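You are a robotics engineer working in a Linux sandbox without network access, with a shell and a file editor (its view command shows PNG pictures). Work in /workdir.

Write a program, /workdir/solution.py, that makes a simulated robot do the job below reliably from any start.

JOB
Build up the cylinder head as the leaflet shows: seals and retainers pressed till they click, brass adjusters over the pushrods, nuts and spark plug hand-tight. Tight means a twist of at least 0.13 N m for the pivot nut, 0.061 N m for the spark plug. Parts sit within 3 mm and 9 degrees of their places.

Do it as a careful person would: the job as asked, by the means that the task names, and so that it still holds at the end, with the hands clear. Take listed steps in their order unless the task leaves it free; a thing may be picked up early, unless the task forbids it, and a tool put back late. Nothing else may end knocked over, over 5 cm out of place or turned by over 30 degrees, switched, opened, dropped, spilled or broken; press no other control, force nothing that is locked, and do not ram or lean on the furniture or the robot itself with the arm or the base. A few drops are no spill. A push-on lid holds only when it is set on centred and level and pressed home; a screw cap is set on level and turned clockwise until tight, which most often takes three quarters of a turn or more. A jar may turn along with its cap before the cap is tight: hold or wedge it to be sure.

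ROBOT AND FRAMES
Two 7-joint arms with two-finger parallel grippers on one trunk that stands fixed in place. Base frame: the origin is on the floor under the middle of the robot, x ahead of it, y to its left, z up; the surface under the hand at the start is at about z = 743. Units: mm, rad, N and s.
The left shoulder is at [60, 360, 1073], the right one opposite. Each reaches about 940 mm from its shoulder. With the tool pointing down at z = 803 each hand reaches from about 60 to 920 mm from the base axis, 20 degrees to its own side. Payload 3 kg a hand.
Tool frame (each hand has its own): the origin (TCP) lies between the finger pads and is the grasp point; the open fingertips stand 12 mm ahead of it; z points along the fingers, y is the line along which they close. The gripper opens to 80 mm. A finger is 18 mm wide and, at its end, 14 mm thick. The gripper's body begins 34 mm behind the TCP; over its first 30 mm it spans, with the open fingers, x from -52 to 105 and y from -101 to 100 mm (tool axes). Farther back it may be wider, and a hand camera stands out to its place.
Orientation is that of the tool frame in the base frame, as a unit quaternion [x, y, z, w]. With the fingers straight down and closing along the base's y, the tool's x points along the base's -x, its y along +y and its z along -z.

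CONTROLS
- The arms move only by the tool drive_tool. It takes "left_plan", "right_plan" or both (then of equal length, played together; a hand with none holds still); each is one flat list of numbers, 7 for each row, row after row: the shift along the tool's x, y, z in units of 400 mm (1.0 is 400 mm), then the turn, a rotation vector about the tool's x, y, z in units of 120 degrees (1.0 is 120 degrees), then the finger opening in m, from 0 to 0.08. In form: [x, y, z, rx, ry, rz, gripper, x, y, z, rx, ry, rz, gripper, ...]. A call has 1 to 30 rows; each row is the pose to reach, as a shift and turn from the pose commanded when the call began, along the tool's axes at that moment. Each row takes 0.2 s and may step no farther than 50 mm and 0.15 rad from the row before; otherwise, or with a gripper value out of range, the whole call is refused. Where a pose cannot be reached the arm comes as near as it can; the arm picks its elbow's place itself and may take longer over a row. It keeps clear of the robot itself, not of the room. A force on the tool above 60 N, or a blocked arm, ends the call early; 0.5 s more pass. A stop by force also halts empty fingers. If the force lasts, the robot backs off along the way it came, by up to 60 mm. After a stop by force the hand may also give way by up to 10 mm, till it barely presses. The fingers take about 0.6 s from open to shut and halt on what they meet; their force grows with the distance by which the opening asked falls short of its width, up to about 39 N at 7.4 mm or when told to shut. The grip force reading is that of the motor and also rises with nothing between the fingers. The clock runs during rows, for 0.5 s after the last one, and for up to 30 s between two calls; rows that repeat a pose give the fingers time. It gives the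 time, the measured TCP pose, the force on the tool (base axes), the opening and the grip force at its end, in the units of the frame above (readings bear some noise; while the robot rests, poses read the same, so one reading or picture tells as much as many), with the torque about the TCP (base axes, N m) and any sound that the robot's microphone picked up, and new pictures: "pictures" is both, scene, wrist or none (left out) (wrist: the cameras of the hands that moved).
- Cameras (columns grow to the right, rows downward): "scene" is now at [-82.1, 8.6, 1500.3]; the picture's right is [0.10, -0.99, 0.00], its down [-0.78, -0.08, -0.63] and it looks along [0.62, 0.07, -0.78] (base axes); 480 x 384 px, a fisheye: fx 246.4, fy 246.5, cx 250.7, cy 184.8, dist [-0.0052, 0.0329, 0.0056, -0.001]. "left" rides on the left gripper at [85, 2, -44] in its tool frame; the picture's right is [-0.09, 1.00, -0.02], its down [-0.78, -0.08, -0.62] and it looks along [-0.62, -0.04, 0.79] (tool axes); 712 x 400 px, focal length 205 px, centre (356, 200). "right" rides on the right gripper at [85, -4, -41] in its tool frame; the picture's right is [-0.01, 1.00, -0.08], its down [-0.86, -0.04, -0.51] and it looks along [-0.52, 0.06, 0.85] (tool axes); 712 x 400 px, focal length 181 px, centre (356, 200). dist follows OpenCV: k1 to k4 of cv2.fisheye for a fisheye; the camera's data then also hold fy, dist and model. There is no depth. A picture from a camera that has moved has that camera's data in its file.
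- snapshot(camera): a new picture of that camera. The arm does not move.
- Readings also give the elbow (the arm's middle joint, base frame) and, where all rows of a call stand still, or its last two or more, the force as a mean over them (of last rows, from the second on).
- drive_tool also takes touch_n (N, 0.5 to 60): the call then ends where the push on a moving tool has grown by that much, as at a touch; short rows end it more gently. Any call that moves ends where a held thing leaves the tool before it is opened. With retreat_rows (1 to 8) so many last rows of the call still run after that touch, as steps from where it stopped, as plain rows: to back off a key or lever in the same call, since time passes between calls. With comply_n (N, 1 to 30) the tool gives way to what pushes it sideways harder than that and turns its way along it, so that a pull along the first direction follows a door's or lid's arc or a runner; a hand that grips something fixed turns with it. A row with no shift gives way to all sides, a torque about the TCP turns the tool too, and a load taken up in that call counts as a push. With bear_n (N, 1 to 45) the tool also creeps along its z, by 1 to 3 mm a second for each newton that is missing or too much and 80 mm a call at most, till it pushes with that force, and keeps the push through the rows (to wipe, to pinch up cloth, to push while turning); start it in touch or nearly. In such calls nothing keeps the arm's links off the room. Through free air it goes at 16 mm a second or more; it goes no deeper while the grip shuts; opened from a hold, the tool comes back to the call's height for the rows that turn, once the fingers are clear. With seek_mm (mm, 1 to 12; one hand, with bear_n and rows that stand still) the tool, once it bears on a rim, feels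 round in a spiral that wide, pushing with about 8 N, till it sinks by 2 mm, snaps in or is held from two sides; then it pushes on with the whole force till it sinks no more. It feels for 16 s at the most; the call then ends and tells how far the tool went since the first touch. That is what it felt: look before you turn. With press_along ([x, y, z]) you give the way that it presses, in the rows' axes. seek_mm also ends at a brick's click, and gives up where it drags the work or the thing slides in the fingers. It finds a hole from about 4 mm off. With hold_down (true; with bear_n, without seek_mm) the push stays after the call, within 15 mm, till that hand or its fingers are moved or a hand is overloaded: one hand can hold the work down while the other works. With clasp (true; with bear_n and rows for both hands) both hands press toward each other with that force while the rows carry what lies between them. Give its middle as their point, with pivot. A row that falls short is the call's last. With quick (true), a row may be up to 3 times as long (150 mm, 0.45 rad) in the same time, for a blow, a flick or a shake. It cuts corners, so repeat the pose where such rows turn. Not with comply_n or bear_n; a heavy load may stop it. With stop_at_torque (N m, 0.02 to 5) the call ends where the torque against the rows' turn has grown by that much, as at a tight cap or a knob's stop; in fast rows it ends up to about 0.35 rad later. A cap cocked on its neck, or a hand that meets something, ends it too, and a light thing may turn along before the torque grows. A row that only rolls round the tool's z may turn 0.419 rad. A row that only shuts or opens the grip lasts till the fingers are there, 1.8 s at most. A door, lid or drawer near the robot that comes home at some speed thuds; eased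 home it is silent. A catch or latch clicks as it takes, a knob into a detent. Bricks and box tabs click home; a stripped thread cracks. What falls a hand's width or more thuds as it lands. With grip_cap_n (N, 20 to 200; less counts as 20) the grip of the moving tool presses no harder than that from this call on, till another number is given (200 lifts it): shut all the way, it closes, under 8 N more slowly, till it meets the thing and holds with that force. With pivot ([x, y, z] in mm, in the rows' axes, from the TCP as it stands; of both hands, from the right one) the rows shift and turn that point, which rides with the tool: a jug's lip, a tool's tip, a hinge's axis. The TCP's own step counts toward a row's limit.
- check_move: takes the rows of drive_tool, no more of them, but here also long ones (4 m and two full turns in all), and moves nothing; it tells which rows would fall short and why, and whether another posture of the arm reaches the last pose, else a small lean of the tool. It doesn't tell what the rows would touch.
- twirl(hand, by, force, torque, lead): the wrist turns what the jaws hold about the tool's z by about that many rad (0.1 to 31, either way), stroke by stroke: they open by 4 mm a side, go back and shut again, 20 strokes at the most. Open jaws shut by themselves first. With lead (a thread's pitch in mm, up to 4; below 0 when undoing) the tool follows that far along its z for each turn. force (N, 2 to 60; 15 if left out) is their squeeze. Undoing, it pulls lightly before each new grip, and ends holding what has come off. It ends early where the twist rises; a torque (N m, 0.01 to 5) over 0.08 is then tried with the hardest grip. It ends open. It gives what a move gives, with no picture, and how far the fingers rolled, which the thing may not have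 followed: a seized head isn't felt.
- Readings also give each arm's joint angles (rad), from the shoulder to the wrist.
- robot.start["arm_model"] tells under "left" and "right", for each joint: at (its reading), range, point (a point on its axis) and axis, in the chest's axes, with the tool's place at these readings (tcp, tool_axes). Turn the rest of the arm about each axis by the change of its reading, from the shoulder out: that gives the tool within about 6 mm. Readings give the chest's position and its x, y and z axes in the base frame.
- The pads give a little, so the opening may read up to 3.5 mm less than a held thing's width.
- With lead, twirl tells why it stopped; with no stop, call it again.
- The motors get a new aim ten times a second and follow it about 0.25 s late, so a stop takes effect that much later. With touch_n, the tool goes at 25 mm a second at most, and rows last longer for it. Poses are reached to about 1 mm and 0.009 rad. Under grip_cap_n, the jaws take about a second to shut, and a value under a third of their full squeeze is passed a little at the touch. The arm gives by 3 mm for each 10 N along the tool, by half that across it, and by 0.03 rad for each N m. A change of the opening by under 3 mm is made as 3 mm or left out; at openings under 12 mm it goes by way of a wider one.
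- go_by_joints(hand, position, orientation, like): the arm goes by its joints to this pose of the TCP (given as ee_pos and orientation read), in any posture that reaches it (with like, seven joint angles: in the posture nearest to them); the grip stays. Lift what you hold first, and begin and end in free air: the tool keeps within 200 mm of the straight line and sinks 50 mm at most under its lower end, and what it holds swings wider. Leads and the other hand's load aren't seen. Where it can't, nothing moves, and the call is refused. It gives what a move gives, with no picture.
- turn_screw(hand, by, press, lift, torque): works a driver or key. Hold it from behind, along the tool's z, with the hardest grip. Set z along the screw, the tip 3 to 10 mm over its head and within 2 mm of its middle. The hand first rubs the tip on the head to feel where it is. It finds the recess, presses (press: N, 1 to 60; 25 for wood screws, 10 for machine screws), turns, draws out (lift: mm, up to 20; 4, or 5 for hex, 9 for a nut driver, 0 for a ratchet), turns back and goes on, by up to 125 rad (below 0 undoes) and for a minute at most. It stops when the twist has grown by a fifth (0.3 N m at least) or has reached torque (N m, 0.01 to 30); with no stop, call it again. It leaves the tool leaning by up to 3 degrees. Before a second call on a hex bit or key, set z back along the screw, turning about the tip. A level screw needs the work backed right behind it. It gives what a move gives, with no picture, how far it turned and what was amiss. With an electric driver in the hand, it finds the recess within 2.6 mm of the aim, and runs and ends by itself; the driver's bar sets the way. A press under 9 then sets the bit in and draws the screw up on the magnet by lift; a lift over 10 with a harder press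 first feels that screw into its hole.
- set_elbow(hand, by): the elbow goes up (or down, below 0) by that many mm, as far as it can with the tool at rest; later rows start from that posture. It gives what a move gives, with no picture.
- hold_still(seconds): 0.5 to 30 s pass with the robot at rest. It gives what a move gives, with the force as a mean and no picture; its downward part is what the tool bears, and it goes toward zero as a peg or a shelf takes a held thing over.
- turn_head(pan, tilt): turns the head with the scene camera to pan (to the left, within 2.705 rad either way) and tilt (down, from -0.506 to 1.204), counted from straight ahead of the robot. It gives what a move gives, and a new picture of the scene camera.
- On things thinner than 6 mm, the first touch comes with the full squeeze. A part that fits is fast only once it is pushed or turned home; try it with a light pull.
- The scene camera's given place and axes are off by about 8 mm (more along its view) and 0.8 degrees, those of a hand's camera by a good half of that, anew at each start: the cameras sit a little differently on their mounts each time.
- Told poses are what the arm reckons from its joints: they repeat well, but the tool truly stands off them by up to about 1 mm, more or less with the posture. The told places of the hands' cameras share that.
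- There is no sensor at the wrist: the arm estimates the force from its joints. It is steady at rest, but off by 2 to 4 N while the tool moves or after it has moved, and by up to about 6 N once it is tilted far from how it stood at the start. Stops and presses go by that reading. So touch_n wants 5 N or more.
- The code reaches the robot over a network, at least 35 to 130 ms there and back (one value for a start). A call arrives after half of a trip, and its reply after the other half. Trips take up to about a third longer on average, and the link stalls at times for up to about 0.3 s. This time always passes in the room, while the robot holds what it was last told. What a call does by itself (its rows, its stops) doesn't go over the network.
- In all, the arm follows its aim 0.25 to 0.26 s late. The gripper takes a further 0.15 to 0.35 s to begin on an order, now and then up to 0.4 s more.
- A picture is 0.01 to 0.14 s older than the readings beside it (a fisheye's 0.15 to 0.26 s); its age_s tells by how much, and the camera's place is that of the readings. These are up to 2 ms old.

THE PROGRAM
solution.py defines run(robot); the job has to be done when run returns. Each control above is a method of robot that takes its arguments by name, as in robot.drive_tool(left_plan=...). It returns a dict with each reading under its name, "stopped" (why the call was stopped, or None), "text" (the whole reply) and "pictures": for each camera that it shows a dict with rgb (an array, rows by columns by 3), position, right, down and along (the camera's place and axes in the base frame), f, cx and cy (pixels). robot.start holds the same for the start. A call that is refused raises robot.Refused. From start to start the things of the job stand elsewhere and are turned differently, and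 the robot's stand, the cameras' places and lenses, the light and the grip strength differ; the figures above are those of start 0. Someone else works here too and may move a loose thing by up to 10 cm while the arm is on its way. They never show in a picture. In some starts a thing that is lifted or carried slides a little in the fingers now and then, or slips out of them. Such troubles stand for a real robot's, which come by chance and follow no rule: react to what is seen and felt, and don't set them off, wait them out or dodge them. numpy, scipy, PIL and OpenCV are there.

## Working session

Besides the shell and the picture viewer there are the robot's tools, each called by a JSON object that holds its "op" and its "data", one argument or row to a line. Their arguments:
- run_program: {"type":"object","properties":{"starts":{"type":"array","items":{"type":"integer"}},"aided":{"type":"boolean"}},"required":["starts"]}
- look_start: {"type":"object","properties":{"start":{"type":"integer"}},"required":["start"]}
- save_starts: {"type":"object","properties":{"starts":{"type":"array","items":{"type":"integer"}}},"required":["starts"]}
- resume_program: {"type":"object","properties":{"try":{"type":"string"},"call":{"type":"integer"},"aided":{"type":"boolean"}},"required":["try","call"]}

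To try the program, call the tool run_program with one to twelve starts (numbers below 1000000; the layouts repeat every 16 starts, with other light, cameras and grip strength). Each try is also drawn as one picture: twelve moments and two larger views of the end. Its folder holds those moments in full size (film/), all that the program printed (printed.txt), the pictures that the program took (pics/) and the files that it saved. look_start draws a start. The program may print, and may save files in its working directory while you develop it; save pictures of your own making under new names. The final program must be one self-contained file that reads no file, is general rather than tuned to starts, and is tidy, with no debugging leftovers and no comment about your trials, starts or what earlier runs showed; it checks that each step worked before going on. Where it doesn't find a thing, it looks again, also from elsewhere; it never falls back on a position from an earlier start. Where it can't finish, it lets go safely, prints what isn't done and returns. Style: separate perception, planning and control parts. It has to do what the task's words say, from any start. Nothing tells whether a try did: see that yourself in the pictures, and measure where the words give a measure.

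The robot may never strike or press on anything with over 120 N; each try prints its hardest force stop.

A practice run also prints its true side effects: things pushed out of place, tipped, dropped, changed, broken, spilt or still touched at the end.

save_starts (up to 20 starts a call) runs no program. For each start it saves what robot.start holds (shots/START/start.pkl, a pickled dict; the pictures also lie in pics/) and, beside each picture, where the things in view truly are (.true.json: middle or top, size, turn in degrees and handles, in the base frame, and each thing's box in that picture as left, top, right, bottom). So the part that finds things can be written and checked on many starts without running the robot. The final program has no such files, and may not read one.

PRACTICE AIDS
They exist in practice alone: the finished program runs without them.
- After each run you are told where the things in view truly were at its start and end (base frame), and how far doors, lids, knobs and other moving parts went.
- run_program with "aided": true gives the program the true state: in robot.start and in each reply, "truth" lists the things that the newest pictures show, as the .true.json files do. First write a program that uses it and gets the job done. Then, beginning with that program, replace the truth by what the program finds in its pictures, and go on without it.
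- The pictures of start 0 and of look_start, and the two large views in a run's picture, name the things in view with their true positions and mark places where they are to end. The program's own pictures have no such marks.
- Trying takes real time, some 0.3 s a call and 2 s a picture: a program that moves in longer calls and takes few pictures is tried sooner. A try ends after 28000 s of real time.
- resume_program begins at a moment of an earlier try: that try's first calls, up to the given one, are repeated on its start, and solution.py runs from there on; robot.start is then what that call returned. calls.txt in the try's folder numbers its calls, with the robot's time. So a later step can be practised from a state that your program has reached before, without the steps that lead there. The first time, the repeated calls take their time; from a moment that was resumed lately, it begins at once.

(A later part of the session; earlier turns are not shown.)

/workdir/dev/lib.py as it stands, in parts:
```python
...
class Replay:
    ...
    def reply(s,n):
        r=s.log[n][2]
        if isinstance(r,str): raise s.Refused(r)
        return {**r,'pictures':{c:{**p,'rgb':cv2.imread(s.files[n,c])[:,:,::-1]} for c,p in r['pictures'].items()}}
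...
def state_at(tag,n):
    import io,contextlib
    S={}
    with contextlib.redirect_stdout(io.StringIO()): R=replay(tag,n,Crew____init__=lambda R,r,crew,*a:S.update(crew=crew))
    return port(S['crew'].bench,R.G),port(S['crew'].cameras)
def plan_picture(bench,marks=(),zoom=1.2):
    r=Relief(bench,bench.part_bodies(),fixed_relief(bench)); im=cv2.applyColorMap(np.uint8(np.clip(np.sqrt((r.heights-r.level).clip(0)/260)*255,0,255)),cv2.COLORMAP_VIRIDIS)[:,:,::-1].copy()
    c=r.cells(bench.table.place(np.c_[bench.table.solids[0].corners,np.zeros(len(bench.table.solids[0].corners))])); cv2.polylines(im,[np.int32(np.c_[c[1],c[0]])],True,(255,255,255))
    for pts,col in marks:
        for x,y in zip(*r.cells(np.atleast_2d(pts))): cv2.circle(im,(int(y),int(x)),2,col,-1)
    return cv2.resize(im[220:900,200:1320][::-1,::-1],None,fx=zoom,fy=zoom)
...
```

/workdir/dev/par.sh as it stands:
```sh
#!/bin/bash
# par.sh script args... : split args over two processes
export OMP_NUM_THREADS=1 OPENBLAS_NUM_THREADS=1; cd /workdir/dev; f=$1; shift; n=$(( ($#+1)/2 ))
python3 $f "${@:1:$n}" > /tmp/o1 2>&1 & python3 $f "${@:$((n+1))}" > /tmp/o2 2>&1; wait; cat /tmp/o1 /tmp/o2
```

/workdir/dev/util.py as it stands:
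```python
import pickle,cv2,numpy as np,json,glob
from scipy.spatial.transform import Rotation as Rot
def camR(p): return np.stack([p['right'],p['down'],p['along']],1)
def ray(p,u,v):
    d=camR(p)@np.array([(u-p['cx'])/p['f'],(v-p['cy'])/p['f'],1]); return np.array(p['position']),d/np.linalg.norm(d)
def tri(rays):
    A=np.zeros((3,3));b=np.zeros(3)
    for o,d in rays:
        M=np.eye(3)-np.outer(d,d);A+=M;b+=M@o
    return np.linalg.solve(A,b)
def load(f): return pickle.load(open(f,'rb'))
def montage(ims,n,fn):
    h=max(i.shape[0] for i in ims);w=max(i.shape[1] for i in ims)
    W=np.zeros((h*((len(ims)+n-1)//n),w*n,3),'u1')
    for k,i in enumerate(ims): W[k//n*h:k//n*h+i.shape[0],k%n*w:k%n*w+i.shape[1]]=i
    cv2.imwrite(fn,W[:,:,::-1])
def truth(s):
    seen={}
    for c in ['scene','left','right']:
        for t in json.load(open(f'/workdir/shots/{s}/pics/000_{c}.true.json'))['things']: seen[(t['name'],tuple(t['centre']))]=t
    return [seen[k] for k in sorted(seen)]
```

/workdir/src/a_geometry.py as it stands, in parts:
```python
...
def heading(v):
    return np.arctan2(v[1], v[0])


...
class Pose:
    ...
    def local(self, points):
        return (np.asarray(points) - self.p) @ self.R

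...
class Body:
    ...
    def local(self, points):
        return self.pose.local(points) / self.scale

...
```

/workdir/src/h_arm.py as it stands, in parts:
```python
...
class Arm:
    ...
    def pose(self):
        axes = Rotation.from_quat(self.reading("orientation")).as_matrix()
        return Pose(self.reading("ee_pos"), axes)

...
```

```bash
cd /workdir/dev && cat r39.py && cat t16.py | head -50 && ./par.sh r39.py 030_start131:160 030_start130:230 | cut -c1-220
```

```text
from lib import *
d=lambda a:round(np.degrees(a))
for arg in sys.argv[1:]:
    tag,n1=arg.split(':'); ims=[]
    def desc(p): return f"{p.kind} {p.middle.round()} pitch {d(np.arcsin(np.clip(p.uprightness,-1,1)))} hd {d(heading(p.level_axis))}"
    def tr(R,p): t=true_near(R,p.middle); return t and f"| true {t['centre']} {t['yaw']+90} {t['foot_top_z']}"
    def f(R,r,views,*a,**k):
        if len(r)<5: print(R.n,'found',[desc(p) for p in r],r and tr(R,r[0]))
    def s(R,r,views,part,b): print(R.n,'  sighted',r and desc(r),tr(R,part))
    def ff(R,r,crew,o):
        if r: g=r[0]; print(R.n,'plan',g.hand,'yaw',d(g.stance.yaw),'tilt',d(g.stance.tilt),'op',round(g.opening),'at',g.held.body.local([0,0,6]).round(),'->',d(r[1].tilt))
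    def sh(R,r,arm):
        print(R.n,'  shut',arm.opening,arm.pose.p)
        if len(ims)<6: ims.append(cv2.resize(R.reply(R.n)['pictures'][arm.hand]['rgb'][::-1,::-1][0:400,156:556],(260,260)))
    print('==',tag); replay(tag,int(n1),find_parts=f,sighted=s,Crew__first_followable=ff,Arm__shut=sh); montage(ims,6,f'/workdir/v/s_{tag}.png')
from lib import *
_,cams=state_at('023_start104',16)
d=lambda a:round(np.degrees(a))
def report(tag,b,p):
    t=time.time(); P=Planner(b,cams,p,'left'); spot=FITTINGS[p.kind].spots[-1]
    w=next(P.direct_ways(p,spot),None); r=None if w else next(P.relay_ways(p,spot),None)
    print(tag,p.kind,'up %.2f'%p.uprightness,'head'*bool(b.is_on_head(p)),[x and (x[0].hand,d(x[0].stance.tilt),d(x[1].tilt),x[0].held.body.local([[0,0,6]])[0,2].round()) for x in (w,r)],'%.1fs'%(time.time()-t))
for tag,n,b,p in load('/tmp/rods.pkl')[:1]: b.loose.append(p); report(tag,b,p)
for e in kept('find'):
    if (e['tag'],e['n']) in (('022_start91',173),('021_start89',183),('021_start91',192)):
        b=e['bench']; b.phantoms=[]; p=find_parts([fullview(v) for v in e['views']],b,['pushrod'],True,e['near'])[0]; b.loose.append(p); report(e['tag'],b,p)
seen=set()
for e in kept('look'):
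    b=e['bench']; p=b.loose[e['index']]; k=(e['tag'][-2:],p.kind,round(p.uprightness),b.is_on_head(p))
    if p.uprightness<0.5 and k not in seen: seen.add(k); report(e['tag'],b,p)
== 030_start131
16 plan right yaw -4 tilt 0 op 30 at [ 0.  0. 10.] -> 0
17   sighted seal [ 540. -292.  744.] pitch 90 hd -4 | true [540.0, -293.0, 744.0] 73.0 [738.0, 749.0]
19   shut 10.8 [ 540.  -292.6  754.9]
39 plan right yaw -14 tilt -12 op 30 at [ 0.  0. 12.] -> -12
40   sighted seal [529. -37. 745.] pitch 90 hd -4 | true [530.0, -38.0, 744.0] 259.0 [738.0, 749.0]
42   shut 10.8 [527.8 -37.2 756.7]
65 plan left yaw -4 tilt 0 op 38 at [ 0.  0. 18.] -> 0
66   sighted spring [602. 174. 752.] pitch 90 hd -4 | true [602.0, 173.0, 751.0] -39.0 [738.0, 764.0]
68   shut 19.8 [602.1 174.4 762.3]
78 plan left yaw -4 tilt 0 op 38 at [ 0.  0. 18.] -> 0
79   sighted spring [430.  25. 752.] pitch 90 hd -4 | true [431.0, 25.0, 751.0] 133.0 [738.0, 764.0]
81   shut 19.5 [429.5  24.2 762.5]
90 plan right yaw 6 tilt 0 op 39 at [0. 0. 7.] -> 0
91   sighted retainer [ 574. -285.  742.] pitch 90 hd -4 | true [573.0, -285.0, 742.0] 46.0 [738.0, 746.0]
93   shut 19.8 [ 574.2 -284.   751.1]
102 plan right yaw -4 tilt 0 op 39 at [0. 0. 7.] -> 0
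103   sighted retainer [466. 124. 743.] pitch 90 hd -4 | true [465.0, 123.0, 742.0] 125.0 [738.0, 746.0]
105   shut 19.8 [466.  124.  752.1]
113 plan right yaw 0 tilt 0 op 24 at [ 0.  0. 78.] -> 0
114   sighted pushrod [ 662. -319.  785.] pitch 90 hd 0 | true [661.0, -319.0, 785.0] 176.0 [742.0, 829.0]
116   shut 4.7 [ 662.  -319.4  823.2]
pushrod: the pushrod slipped out of the fingers
120 found ['pushrod [ 755. -175.  742.] pitch 0 hd 89'] | true [753.0, -174.0, 741.0] 89.0 [738.0, 745.0]
121 plan right yaw 0 tilt 0 op 24 at [ 0.  0. 78.] -> 0
122   sighted pushrod [ 658. -367.  785.] pitch 90 hd 0 | true [658.0, -367.0, 785.0] 176.0 [742.0, 829.0]
124   shut 4.7 [ 658.6 -366.5  822.8]
125   sighted nut [712.   8. 745.] pitch 90 hd 21 | true [712.0, 8.0, 745.0] -36.0 [738.0, 751.0]
129   sighted nut [728.   6. 745.] pitch 90 hd 24 | true [727.0, 6.0, 745.0] -38.0 [738.0, 751.0]
135 plan right yaw 0 tilt 0 op 24 at [ 0. -0. 78.] -> 0
136   sighted pushrod [ 655. -368.  785.] pitch 90 hd 0 | true [655.0, -368.0, 785.0] 176.0 [742.0, 829.0]
138   shut 4.7 [ 655.6 -368.2  824. ]
pushrod: it lies where the hands cannot get at it
159 found ['pushrod [ 753. -176.  742.] pitch 0 hd 89'] | true [753.0, -174.0, 741.0] 89.0 [738.0, 745.0]
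pushrod: it lies where the hands cannot get at it
== 030_start130
18 plan left yaw -65 tilt -6 op 22 at [-0. -0. 11.] -> -6
19   sighted None | true [608.0, 195.0, 750.0] -31.0 [744.0, 755.0]
seal: the seal is not where it was
22 found ['seal [617. 206. 750.] pitch 90 hd 15'] | true [618.0, 206.0, 750.0] -30.0 [744.0, 755.0]
25 plan right yaw 105 tilt 0 op 22 at [ 0. -4. 10.] -> 0
26   sighted seal [ 578. -111.  750.] pitch 90 hd 15 | true [578.0, -111.0, 750.0] 246.0 [744.0, 755.0]
28   shut 11.3 [ 578.9 -114.9  761.8]
54 plan left yaw 35 tilt -6 op 31 at [-0. -0. 11.] -> -6
55   sighted seal [617. 207. 750.] pitch 90 hd 15 | true [618.0, 206.0, 750.0] -30.0 [744.0, 755.0]
56   sighted seal [617. 207. 750.] pitch 90 hd 15 | true [618.0, 206.0, 750.0] -30.0 [744.0, 755.0]
57   shut 11.3 [616.8 206.6 761.7]
84 plan left yaw 15 tilt 0 op 39 at [ 0.  0. 18.] -> 0
85   sighted spring [459. -17. 759.] pitch 90 hd 15 | true [459.0, -18.0, 758.0] 5.0 [744.0, 772.0]
87   shut 20.9 [458.5 -16.9 769.9]
95 plan left yaw 15 tilt 0 op 39 at [ 0.  0. 18.] -> 0
96   sighted spring [355.  72. 759.] pitch 90 hd 15 | true [355.0, 72.0, 758.0] 153.0 [744.0, 772.0]
98   shut 20.6 [355.5  71.9 769.1]
106 plan left yaw 15 tilt 0 op 40 at [0. 0. 6.] -> 0
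107   sighted retainer [588. 276. 749.] pitch 90 hd 15 | true [589.0, 276.0, 748.0] 125.0 [744.0, 753.0]
109   shut 20.9 [588.3 276.6 757.3]
129 plan left yaw -75 tilt -12 op 40 at [-0.  4.  8.] -> -12
130   sighted retainer [535. 142. 749.] pitch 90 hd 15 | true [535.0, 142.0, 748.0] 132.0 [744.0, 753.0]
132   shut 21.2 [534.  146.4 758.8]
155 plan right yaw 10 tilt 0 op 24 at [ 0.  0. 78.] -> 0
156   sighted pushrod [ 694. -214.  794.] pitch 90 hd 0 | true [694.0, -213.0, 794.0] 195.0 [748.0, 840.0]
158   shut 5.2 [ 693.4 -213.8  833.4]
pushrod: the pushrod slipped out of the fingers
162 found [] []
182 found [] []
184 plan right yaw 10 tilt 0 op 24 at [ 0.  0. 78.] -> 0
185   sighted pushrod [ 680. -165.  795.] pitch 90 hd 0 | true [681.0, -164.0, 794.0] 195.0 [748.0, 840.0]
187   shut 4.9 [ 679.8 -165.2  834.4]
221 found [] []
pushrod: it is nowhere to be seen
```

```bash
cd /workdir/dev && export OMP_NUM_THREADS=1 OPENBLAS_NUM_THREADS=1 && cat > t30.py <<'E'
from lib import *
ims=[]
for tag,n in (('030_start131',121),('030_start130',163)):
    b,cams=state_at(tag,n); pickle.dump((b,cams),open(f'/tmp/st_{tag}.pkl','wb'))
    print(tag,'leaflet',b.head.local(b.leaflet.pose.p),np.degrees(heading(b.head.pose.R.T@b.leaflet.pose.R[:,0])),'rack',b.head.local(b.rack.pose.p),[(p.kind,b.head.local(p.middle).round()) for p in b.loose if p.kind=='pushrod'],b.head.scale, b.head.local([641,-5,808]))
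    ims.append(plan_picture(b,zoom=0.6))
R=Replay('030_start130')
for n in (160,161,162): ims.append(np.ascontiguousarray(R.reply(n)['pictures']['right']['rgb'][::-1,::-1]))
montage(ims,2,'/workdir/v/t30.png')
E
python3 t30.py
```

```text
030_start131 leaflet [148.115 -54.983 -81.853] 3.9766308461797837 rack [  41.559 -286.714  -82.584] [('pushrod', array([  42., -281.,  -34.])), ('pushrod', array([129., -74., -80.]))] 0.9599472896873624 [ -1.378  94.126 -10.734]
030_start130 leaflet [101.781   3.116 -82.634] 0.3877578511668528 rack [  38.633 -271.295  -82.428] [('pushrod', array([  39., -217.,  -33.]))] 1.0181453515048473 [ 41.544 -55.043 -20.456]
```

View /workdir/v/t30.png

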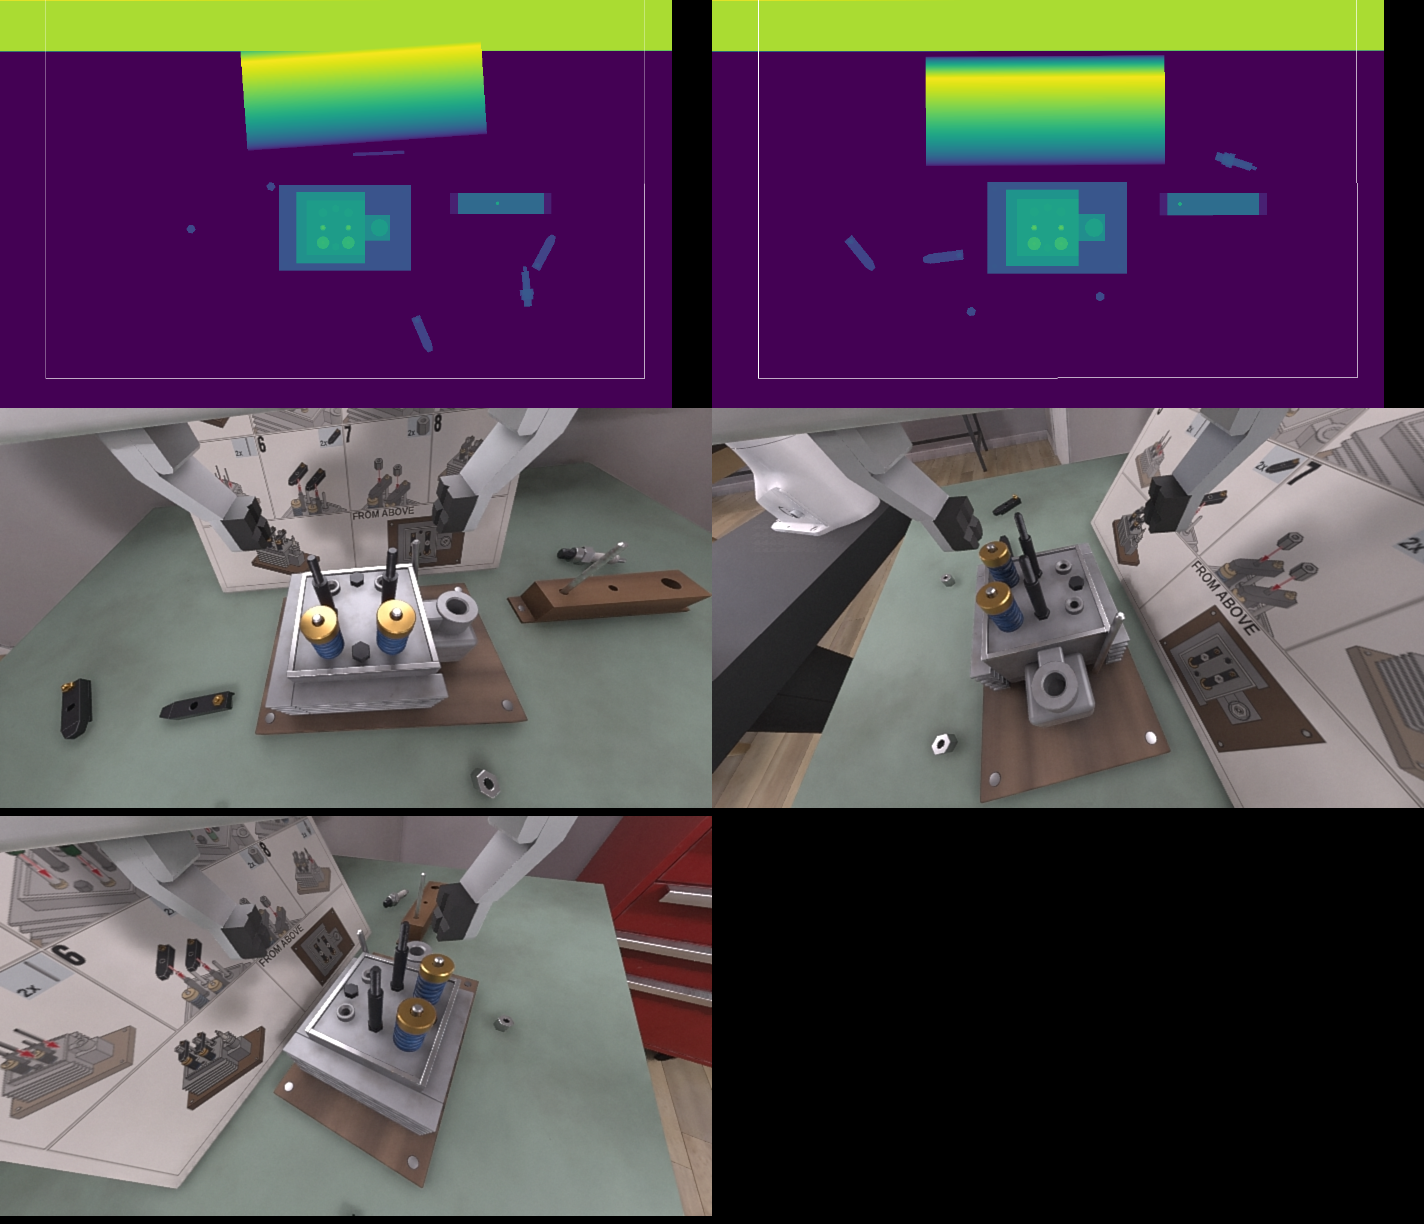

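```bash
cd /workdir/dev && export OMP_NUM_THREADS=1 OPENBLAS_NUM_THREADS=1 && cat > r41.py <<'E'
from lib import *
for d in sorted(glob.glob('/workdir/runs/0[1-9]*_start*')):
    if not os.path.exists(d+'/log.pkl'): continue
    tag=os.path.basename(d); txt=open(d+'/printed.txt').read()
    if 'pushrod could not be fitted' not in txt: continue
    L=load(d+'/log.pkl'); last={}
    for n,(name,kw,r) in list(enumerate(L))[-60:]:
        if not isinstance(r,str):
            for t in r.get('truth',[]):
                if t['name']=='pushrod': last[tuple(np.round(np.array(t['centre'])/8))]=t
    print(tag,len(L),[(t['centre'],t['yaw']+90,t['foot_top_z']) for t in last.values() if not (t['foot_top_z'][1]-t['foot_top_z'][0]>80 and t['foot_top_z'][0]>764)])
E
python3 r41.py; cat ../src/c_fit.py; cat rods.py drop.py all.py
```

```text
021_start81 836 [([573.0, 122.0, 738.0], -87.0, [735.0, 742.0])]
021_start89 281 [([717.0, -48.0, 749.0], 187.0, [738.0, 761.0]), ([651.0, -123.0, 736.0], -45.0, [733.0, 740.0]), ([714.0, -47.0, 739.0], 193.0, [732.0, 746.0]), ([616.0, 153.0, 807.0], -32.0, [764.0, 850.0])]
022_start89 332 [([617.0, 154.0, 807.0], 179.0, [764.0, 850.0]), ([690.0, -20.0, 752.0], -24.0, [732.0, 771.0])]
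022_start91 371 [([675.0, -24.0, 750.0], 55.0, [746.0, 754.0])]
025_start111 314 [([682.0, -218.0, 747.0], 62.0, [744.0, 751.0])]
025_start89 428 [([616.0, 153.0, 807.0], 238.0, [764.0, 850.0]), ([770.0, -73.0, 736.0], 100.0, [733.0, 740.0])]
025_start98 338 [([676.0, -99.0, 760.0], -84.0, [747.0, 774.0])]
026_start116 117 [([683.0, -286.0, 744.0], 177.0, [741.0, 748.0])]
026_start117 343 [([600.0, 122.0, 740.0], 174.0, [736.0, 744.0]), ([653.0, -291.0, 740.0], 201.0, [737.0, 744.0]), ([516.0, -273.0, 758.0], 128.0, [755.0, 762.0]), ([515.0, -273.0, 740.0], 128.0, [736.0, 744.0]), ([564.0, 127.0, 760.0], 263.0, [756.0, 764.0]), ([564.0, 127.0, 740.0], 263.0, [736.0, 744.0])]
026_start119 320 [([479.0, -54.0, 741.0], 127.0, [737.0, 744.0])]
028_start122 187 [([617.0, -274.0, 768.0], -79.0, [757.0, 780.0])]
028_start123 61 [([721.0, 8.0, 786.0], 181.0, [739.0, 833.0]), ([740.0, -68.0, 786.0], 190.0, [740.0, 833.0]), ([815.0, -43.0, 738.0], 165.0, [735.0, 742.0]), ([673.0, -2.0, 741.0], 195.0, [735.0, 747.0]), ([814.0, -45.0, 739.0], 165.0, [735.0, 742.0]), ([549.0, -150.0, 759.0], 190.0, [755.0, 763.0]), ([549.0, -150.0, 738.0], 189.0, [735.0, 742.0]), ([475.0, -141.0, 748.0], 3.0, [739.0, 757.0]), ([473.0, -142.0, 738.0], 3.0, [735.0, 742.0])]
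028_start127 155 [([662.0, -173.0, 764.0], 110.0, [761.0, 768.0])]
029_start127 105 [([699.0, -155.0, 747.0], 83.0, [744.0, 751.0])]
030_start130 425 [([641.0, -5.0, 808.0], 244.0, [762.0, 853.0])]
030_start131 231 [([753.0, -174.0, 741.0], 89.0, [738.0, 745.0])]
# ======================================================================================
# Perception: cameras and edge fitting
# ======================================================================================


class View:
    """A hand camera's picture. fix is the shared, estimated error of the camera's mount."""

    def __init__(self, hand, picture, mount, fix, opening):
        self.hand, self.fix, self.opening = hand, fix, opening
        self.told = told_camera(picture)
        self.tool = self.told @ mount.inverse()
        self.f = picture["f"]
        self.centre = np.array([picture["cx"], picture["cy"]]) - 0.5
        self.rgb = np.ascontiguousarray(picture["rgb"])
        self.size = np.array(self.rgb.shape[1::-1])
        self.tone = cv2.GaussianBlur(np.sqrt(self.rgb.astype(np.float32) + 10), (0, 0), 0.6)

    def camera(self, fix=None):
        fix = self.fix if fix is None else fix
        return self.told @ Pose(fix[:3], turn(fix[3:]))

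    def project(self, points, fix=None):
        q = self.camera(fix).local(points)
        return q[..., :2] / np.maximum(q[..., 2:], 1.0) * self.f + self.centre

    def rays(self, pixels):
        flat = (np.asarray(pixels, float) - self.centre) / self.f
        return np.concatenate([flat, np.ones_like(flat[..., :1])], -1) @ self.camera().R.T

    def on_level(self, pixels, z):
        eye, rays = self.camera().p, self.rays(pixels)
        return eye + rays * (z - eye[2]) / np.minimum(rays[..., 2:], -1e-3)

    def render(self, bodies, grow=0):
        """Per pixel, the index in PAINTS of the model surface that shows there; 0 for none."""
        canvas, camera = np.zeros(self.rgb.shape[:2], np.uint8), self.camera()
        pieces = [(camera.local(b.place(s.hull)), s.paint) for b in bodies for s in b.solids]
        for points, paint in sorted(pieces, key=lambda piece: -norm(piece[0].mean(0))):
            points = points[points[:, 2] > 8]
            if len(points) > 2:
                pixels = (points[:, :2] / points[:, 2:] * self.f + self.centre) * 8
                rim = cv2.convexHull(pixels.round().astype(np.int32))
                cv2.fillConvexPoly(canvas, rim, PAINTS.index(paint), shift=3)
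        return cv2.dilate(canvas, np.ones((2 * grow + 1,) * 2, np.uint8))

    @cached_property
    def free(self):
        """Mask of the pixels in which the hand itself does not show."""
        hand = self.render([Body(hand_screen(self.opening), self.tool)], 5)
        return np.pad(hand[1:-1, 1:-1] == 0, 1)

    def light(self):
        """Logarithms of red, green and blue, so that shade only adds a constant."""
        return cv2.split(np.log(cv2.GaussianBlur(self.rgb.astype(np.float32), (0, 0), 0.7) + 6))

    @cached_property
    def edges(self):
        """How clear an edge each pixel lies on, in percent, for eight directions across the edge."""
        dx, dy = (cv2.Sobel(self.tone, -1, *order, scale=1 / 8) for order in ((1, 0), (0, 1)))
        xx, xy, yy = (dx * dx).sum(2), (dx * dy).sum(2), (dy * dy).sum(2)
        maps = []
        for angle in np.arange(8) * np.pi / 8:
            c, s = float(np.cos(angle)), float(np.sin(angle))
            power = c * c * xx + 2 * c * s * xy + s * s * yy
            clear = cv2.GaussianBlur((power / (xx + yy + 0.08)) ** 2, (0, 0), 0.7)
            maps.append(np.int8(np.rint(100 * (clear - cv2.blur(clear, (13, 13))))))
        return np.pad(np.array(maps)[:, 1:-1, 1:-1], ((0, 0), (1, 1), (1, 1)))

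    def sees(self, points, others=(), border=4):
        """Which points lie in the picture, hidden neither by the hand nor by other bodies."""
        pixels, eye = self.project(points), self.camera().p
        seen = ((pixels > border) & (pixels < self.size - 1 - border)).all(1)
        for body in [Body(hand_screen(self.opening), self.tool), *others]:
            seen &= ~body.hides(eye, points, -0.7)
        return seen


def told_camera(picture):
    axes = np.stack([picture["right"], picture["down"], picture["along"]], 1)
    return Pose(picture["position"], Rotation.from_matrix(axes).as_matrix())


def sample(image, pixels):
    """Bilinear values of an image at an array of pixel positions."""
    flat = pixels.reshape(-1, 2).astype(np.float32)
    padded = np.resize(flat, (len(flat) // 512 + 1, 512, 2))
    values = cv2.remap(image, padded, None, cv2.INTER_LINEAR, borderMode=cv2.BORDER_REPLICATE)
    values = values.reshape(-1, *image.shape[2:])[:len(flat)]
    return values.reshape(*pixels.shape[:-1], *image.shape[2:])


class Trace:
    """The edges of one body in one view, with the picture's contrast across each."""

    CLEAR_EDGE = 0.45

    def __init__(self, view, body, reach, others=()):
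        self.view = view
        eye = view.camera().p
        step = max(2.0, reach / 2) * norm(eye - body.pose.p) / view.f
        points, tangents = body.outline(eye, max(step, 0.9))
        world = body.place(points)
        seen = view.sees(world, others) if others is not None else np.ones(len(world), bool)
        self.points, self.shown = points[seen], seen.sum() / max(len(seen), 1)
        self.pixels = view.project(world[seen])
        along = unit(view.project(body.place(self.points + 0.1 * tangents[seen])) - self.pixels)
        self.normals = along[:, ::-1] * [1, -1]
        self.blur = max(0.5, reach / 6)
        self.offsets = np.arange(-reach - 3 * self.blur, reach + 3.01 * self.blur, self.blur / 2)
        self.contrast = self.peaks = np.zeros((0, len(self.offsets)))
        if seen.any():
            self.measure(along)

    def measure(self, along):
        across = self.pixels[:, None] + self.offsets[:, None] * self.normals[:, None]
        aside = 1.4 * self.blur * along[:, None]
        profile = sum(sample(self.view.tone, across + k * aside) for k in (-1, 0, 1)) / 3
        slope = 4 * norm(ndimage.gaussian_filter1d(profile, 2, 1, order=1, mode="nearest"), axis=2)
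        before, after = np.roll(slope, 1, 1), np.roll(slope, -1, 1)
        crest = (slope > before) & (slope >= after)
        crest[:, :4] = crest[:, -4:] = False
        bend = np.minimum(before + after - 2 * slope, -1e-6)
        self.peaks = self.offsets + self.blur / 2 * np.clip((before - after) / (2 * bend), -1, 1)
        self.contrast = slope * crest

    def scores(self, body, moves):
        """Summed clearness of the picture's edges under the body's, for each adjustment in moves."""
        camera, arms = self.view.camera(), body.place(self.points) - body.pose.p
        effects = [np.tile(axis, (len(arms), 1)) for axis in (X, Y, Z)]
        effects = np.array(effects + [np.cross(Z, arms), arms / body.scale]) @ camera.R
        base, effects = np.float32(camera.local(arms + body.pose.p)), np.float32(effects)
        direction, scores = np.rint(heading(self.normals.T) * 8 / np.pi).astype(int) % 8, []
        for batch in np.array_split(np.float32(moves), len(moves) * len(base) // 100_000 + 1):
            x, y, z = (base[:, i] + batch @ effects[..., i] for i in range(3))
            zoom = np.float32(self.view.f) / np.maximum(z, 1)
            column, row = (np.clip(a * zoom + np.float32(c + 0.5), 0, int(n) - 1).astype(np.int32)
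                           for a, c, n in zip((x, y), self.view.centre, self.view.size))
            scores.append(self.view.edges[direction, row, column].sum(1) / 100)
        return np.concatenate(scores)

    def mean(self, values):
        """The mean of a value per point, in which points that fall together in the picture count as one."""
        _, cell, crowd = np.unique(np.rint(self.pixels / 2) @ [1, 4096], return_inverse=True, return_counts=True)
        return (values / crowd[cell]).sum() / max(len(crowd), 1)

    def shift(self, body, fix=None):
        moved = self.view.project(body.place(self.points), fix) - self.pixels
        return (moved * self.normals).sum(1)

    def match(self, shift, spread):
        """Miss and weight of the likeliest picture edge for each model point."""
        near = np.exp(-0.5 * ((self.peaks - shift[:, None]) / spread) ** 2)
        best = np.arange(len(shift)), (self.contrast * near).argmax(1)
        power = self.contrast[best] ** 2
        return self.peaks[best] - shift, near[best] * power / (power + self.CLEAR_EDGE ** 2)


@dataclass
class Fit:
    values: np.ndarray
    sigma: np.ndarray
    support: list
    shown: list


def fit_edges(arrange, prior, reaches=(4, 2), start=None):
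    """Find the values with which model edges fall on picture edges.

    arrange(values) lists (view, body, camera fix or None, screening bodies); prior gives
    each value's expected size; reaches are the search widths, in pixels, of the rounds.
    """
    prior = np.asarray(prior, float)
    values = np.zeros(len(prior)) if start is None else np.array(start, float)
    for reach in reaches:
        traces = [Trace(view, body, reach, others) for view, body, _, others in arrange(values)]

        def shifts(v):
            return np.concatenate([t.shift(b, fix) for t, (_, b, fix, _) in zip(traces, arrange(v))])

        base = shifts(values)
        slopes = np.stack([shifts(values + 1e-3 * d) - base for d in np.diag(prior)], 1) * 1e3
        cuts = np.cumsum([len(t.points) for t in traces])[:-1]
        step = np.zeros(len(prior))
        for spread in np.geomspace(0.7 * reach, max(0.6, 0.2 * reach), 8):
            parts = np.split(base + slopes @ step, cuts)
            matches = [t.match(part, spread) for t, part in zip(traces, parts)]
            miss, weight = (np.concatenate(m) for m in zip(*matches))
            weighted = slopes.T * weight / spread ** 2
            stiffness = weighted @ slopes + np.eye(len(prior))
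            step += np.linalg.solve(stiffness, weighted @ miss - values / prior - step)
        values = values + step * prior
    sigma = np.sqrt(np.diag(np.linalg.inv(stiffness))) * prior
    support = [trace.mean(weight) for trace, (_, weight) in zip(traces, matches)]
    return Fit(values, sigma, support, [t.shown for t in traces])


def adjusted(body, values):
    """A body shifted by values[:3]; further values turn it about the vertical, grow it and tip it about its x."""
    shift, (yaw, growth, tip) = values[:3], np.append(values, (0, 0, 0))[3:6]
    return Body(body.solids, body.pose.shifted(shift).turned(Z * yaw) @ Pose(R=turn(X * tip)), body.scale + growth)


def span(limit, step):
    return np.arange(-round(limit / step), round(limit / step) + 1) * step


def lattice(xs=(0,), ys=(0,), zs=(0,), yaws=(0,), growths=(0,), axes=None):
    """All combinations of adjustments, with the shifts along the given axes."""
    moves = np.stack(np.meshgrid(xs, ys, zs, yaws, growths), -1).reshape(-1, 5).astype(float)
    moves[:, :3] = moves[:, :3] @ (np.eye(3) if axes is None else axes).T
    return moves


def search_edges(views, body, moves, others=()):
    """The adjusted body whose edges fall best on picture edges, and its score."""
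    traces = [Trace(view, body, 6, others) for view in views]
    scores = sum(trace.scores(body, moves) for trace in traces)
    count = sum(len(trace.points) for trace in traces)
    return scores.max() / (count + 10), adjusted(body, moves[scores.argmax()])


def peaks_of(score, size, least=0.0):
    """Indices of the local maxima of an array, the highest first."""
    peaks = np.argwhere((score == ndimage.maximum_filter(score, size)) & (score > least))
    return sorted(map(tuple, peaks), key=lambda index: -score[index])


def best_scored(results):
    return max(results, key=lambda result: result[0])



PLACES[:]=[p for p in PLACES]
_persist=Fitter.persist
def _only_rods(self,kind,spot):
    if kind=='pushrod': return _persist(self,kind,spot)
    if kind in ('seal','spring','retainer'):
        self.bench.fitted.append(Part('nut',Body(SHAPES['nut'],Pose(self.bench.head.place([0,0,-40])))))
Fitter.persist=_only_rods
Fitter.missing=lambda self:['pushrod']*(2-sum(p.kind=='pushrod' for p in self.bench.loose+self.bench.fitted))
_hem=Fitter.hemmed_in
Fitter.hemmed_in=lambda self:[p for p in _hem(self) if p.kind=='pushrod']
MOST_REPEATS=3

_play=Arm.play; _dropped=Counter()
def _mode(robot): return int(round(robot.start['pictures']['left']['f']*10))%3
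def _dropping(self,rows,picture=False,**options):
    m=_mode(self.robot)
    if m and self.held is not None and len(rows)>11 and not options and (self.held.kind!='pushrod' or m==1) and not _dropped[self.held.kind] and self.held_width<30:
        _dropped[self.held.kind]+=1; k=int(4+(abs(self.pose.p[0])*10)%6); plan=self.plan_for(r.pose for r in rows[:k+3]+[rows[k+2]]*5); v=plan[f'{self.hand}_plan']
        for i in range(k,k+3): v[7*i+6]=(self.held_width+8)/1000
        self.order(self.robot.drive_tool,**plan,pictures='none'); self.accept_pose(); print('DROP',k,end=' ')
        return _play(self,[self.stance]*4)
    return _play(self,rows,picture,**options)
Arm.play=_dropping
_survey=Crew.survey
def _flipping(self,kinds):
    _survey(self,kinds)
    if _mode(self.arm.robot)==0:
        print('FLIP')
        for kind in ('seal','retainer','nut'):
            p=next(p for p in self.bench.loose if p.kind==kind); p.body=turned_over(p).body
Crew.survey=_flipping

def _mode(robot): return 1
```

```bash
cd /workdir/dev && export OMP_NUM_THREADS=1 OPENBLAS_NUM_THREADS=1 && cp -r ../src ../keep/src_030 && ls ../keep && cat t23.py | head -40; cat ed.py
```

```text
cal0.pkl
cal10.pkl
cal11.pkl
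cal12.pkl
cal13.pkl
cal14.pkl
cal18.pkl
cal3.pkl
cal33.pkl
cal38.pkl
cal4.pkl
cal5.pkl
cal7.pkl
cal8.pkl
cal9.pkl
ev_014_start10.pkl
ev_014_start12.pkl
ev_014_start4.pkl
ev_014_start8.pkl
ev_48.pkl
ev_49.pkl
ev_50.pkl
ev_53.pkl
ev_54.pkl
ev_55.pkl
ev_57.pkl
ev_59.pkl
ev_63.pkl
ev_d021_start53.pkl
ev_d021_start81.pkl
ev_d021_start85.pkl
ev_d021_start88.pkl
ev_d021_start89.pkl
ev_d021_start91.pkl
ev_d77.pkl
ev_d78.pkl
ev_d79.pkl
ev_d80.pkl
ev_d81.pkl
ev_d82.pkl
ev_d84.pkl
ev_d86.pkl
ev_d87.pkl
ev_d88.pkl
ev_d90.pkl
ev_d91.pkl
find_021_start53.pkl
find_021_start76.pkl
find_021_start81.pkl
find_021_start83.pkl
find_021_start85.pkl
find_021_start88.pkl
find_021_start89.pkl
find_021_start91.pkl
find_021_start92.pkl
find_021_start95.pkl
find_022_start53.pkl
find_022_start76.pkl
find_022_start83.pkl
find_022_start89.pkl
find_022_start91.pkl
find_022_start92.pkl
find_022_start95.pkl
find_022_start97.pkl
find_023_start104.pkl
find_023_start105.pkl
find_023_start106.pkl
find_025_start111.pkl
find_025_start89.pkl
find_025_start98.pkl
find_025_start99.pkl
find_028_start122.pkl
find_028_start127.pkl
fix0.pkl
fix10.pkl
fix11.pkl
fix12.pkl
fix13.pkl
fix14.pkl
fix18.pkl
fix3.pkl
fix33.pkl
fix38.pkl
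fix4.pkl
fix5.pkl
fix7.pkl
fix8.pkl
fix9.pkl
held_019_start81.pkl
held_019_start83.pkl
held_019_start85.pkl
held_019_start87.pkl
held_019_start88.pkl
held_019_start89.pkl
held_019_start91.pkl
held_019_start92.pkl
held_019_start94.pkl
held_019_start95.pkl
held_021_start53.pkl
held_021_start76.pkl
held_021_start81.pkl
held_021_start83.pkl
held_021_start85.pkl
held_021_start88.pkl
held_021_start89.pkl
held_021_start91.pkl
held_021_start92.pkl
held_021_start95.pkl
held_022_start53.pkl
held_022_start76.pkl
held_022_start83.pkl
held_022_start89.pkl
held_022_start91.pkl
held_022_start92.pkl
held_022_start95.pkl
held_022_start97.pkl
held_023_start100.pkl
held_023_start101.pkl
held_023_start102.pkl
held_023_start103.pkl
held_023_start104.pkl
held_023_start105.pkl
held_023_start106.pkl
held_023_start107.pkl
held_023_start108.pkl
held_023_start109.pkl
look_021_start53.pkl
look_021_start76.pkl
look_021_start81.pkl
look_021_start83.pkl
look_021_start85.pkl
look_021_start88.pkl
look_021_start89.pkl
look_021_start91.pkl
look_021_start92.pkl
look_021_start95.pkl
look_022_start53.pkl
look_022_start76.pkl
look_022_start83.pkl
look_022_start89.pkl
look_022_start91.pkl
look_022_start92.pkl
look_022_start95.pkl
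look_022_start97.pkl
look_023_start104.pkl
look_023_start105.pkl
look_023_start106.pkl
look_025_start111.pkl
look_025_start89.pkl
look_025_start98.pkl
look_025_start99.pkl
look_028_start122.pkl
look_028_start127.pkl
rodfail_025_start111.pkl
rodfail_025_start89.pkl
rodfail_025_start98.pkl
rods_021.pkl
rods_025.pkl
rods_028.pkl
src_025
src_030
src_v0
from lib import *
_,cams=state_at('023_start104',16)
d=lambda a:round(np.degrees(a))
for tag,n,b,p in kept('rods'):
    t=time.time(); P=Planner(b,cams,p,'left'); spot=FITTINGS[p.kind].spots[-1]
    w=next(P.direct_ways(p,spot),None); q=None if w else next(P.relay_ways(p,spot),None); s=None if w or q else next(P.relays(p,margins=[SNUG]),None) or next(P.relays(p,margins=[0]),None)
    k=None
    if not (w or q):
        k=next(((g.hand,unit(st[1].p-st[0].p).round(2)) for rod in b.loose if rod.is_standing_rod for g in Planner(b,cams,rod,'left').rod_grasps(rod) if (st:=P.rake_stroke(p,g.hand,g.held))),'no stroke' if any(r.is_standing_rod for r in b.loose) else 'no rod')
    print(tag,n,[x and (x[0].hand,d(x[0].stance.tilt),'skew',d(skew_in(x[0].stance.pose,p)),round(x[0].opening),'down',d(x[1].tilt)) for x in (w,q,s)],k,'%.0fs'%(time.time()-t))
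def sub(p,*pairs):
    p='/workdir/src/'+p if '/' not in p else p; s=open(p).read()
    for a,b in pairs:
        if isinstance(a,tuple):
            i=s.index(a[0]); j=s.index(a[1],i) if a[1] else len(s); s=s[:i]+b+s[j:]
        else:
            assert a in s,a; s=s.replace(a,b,1)
    open(p,'w').write(s)
```

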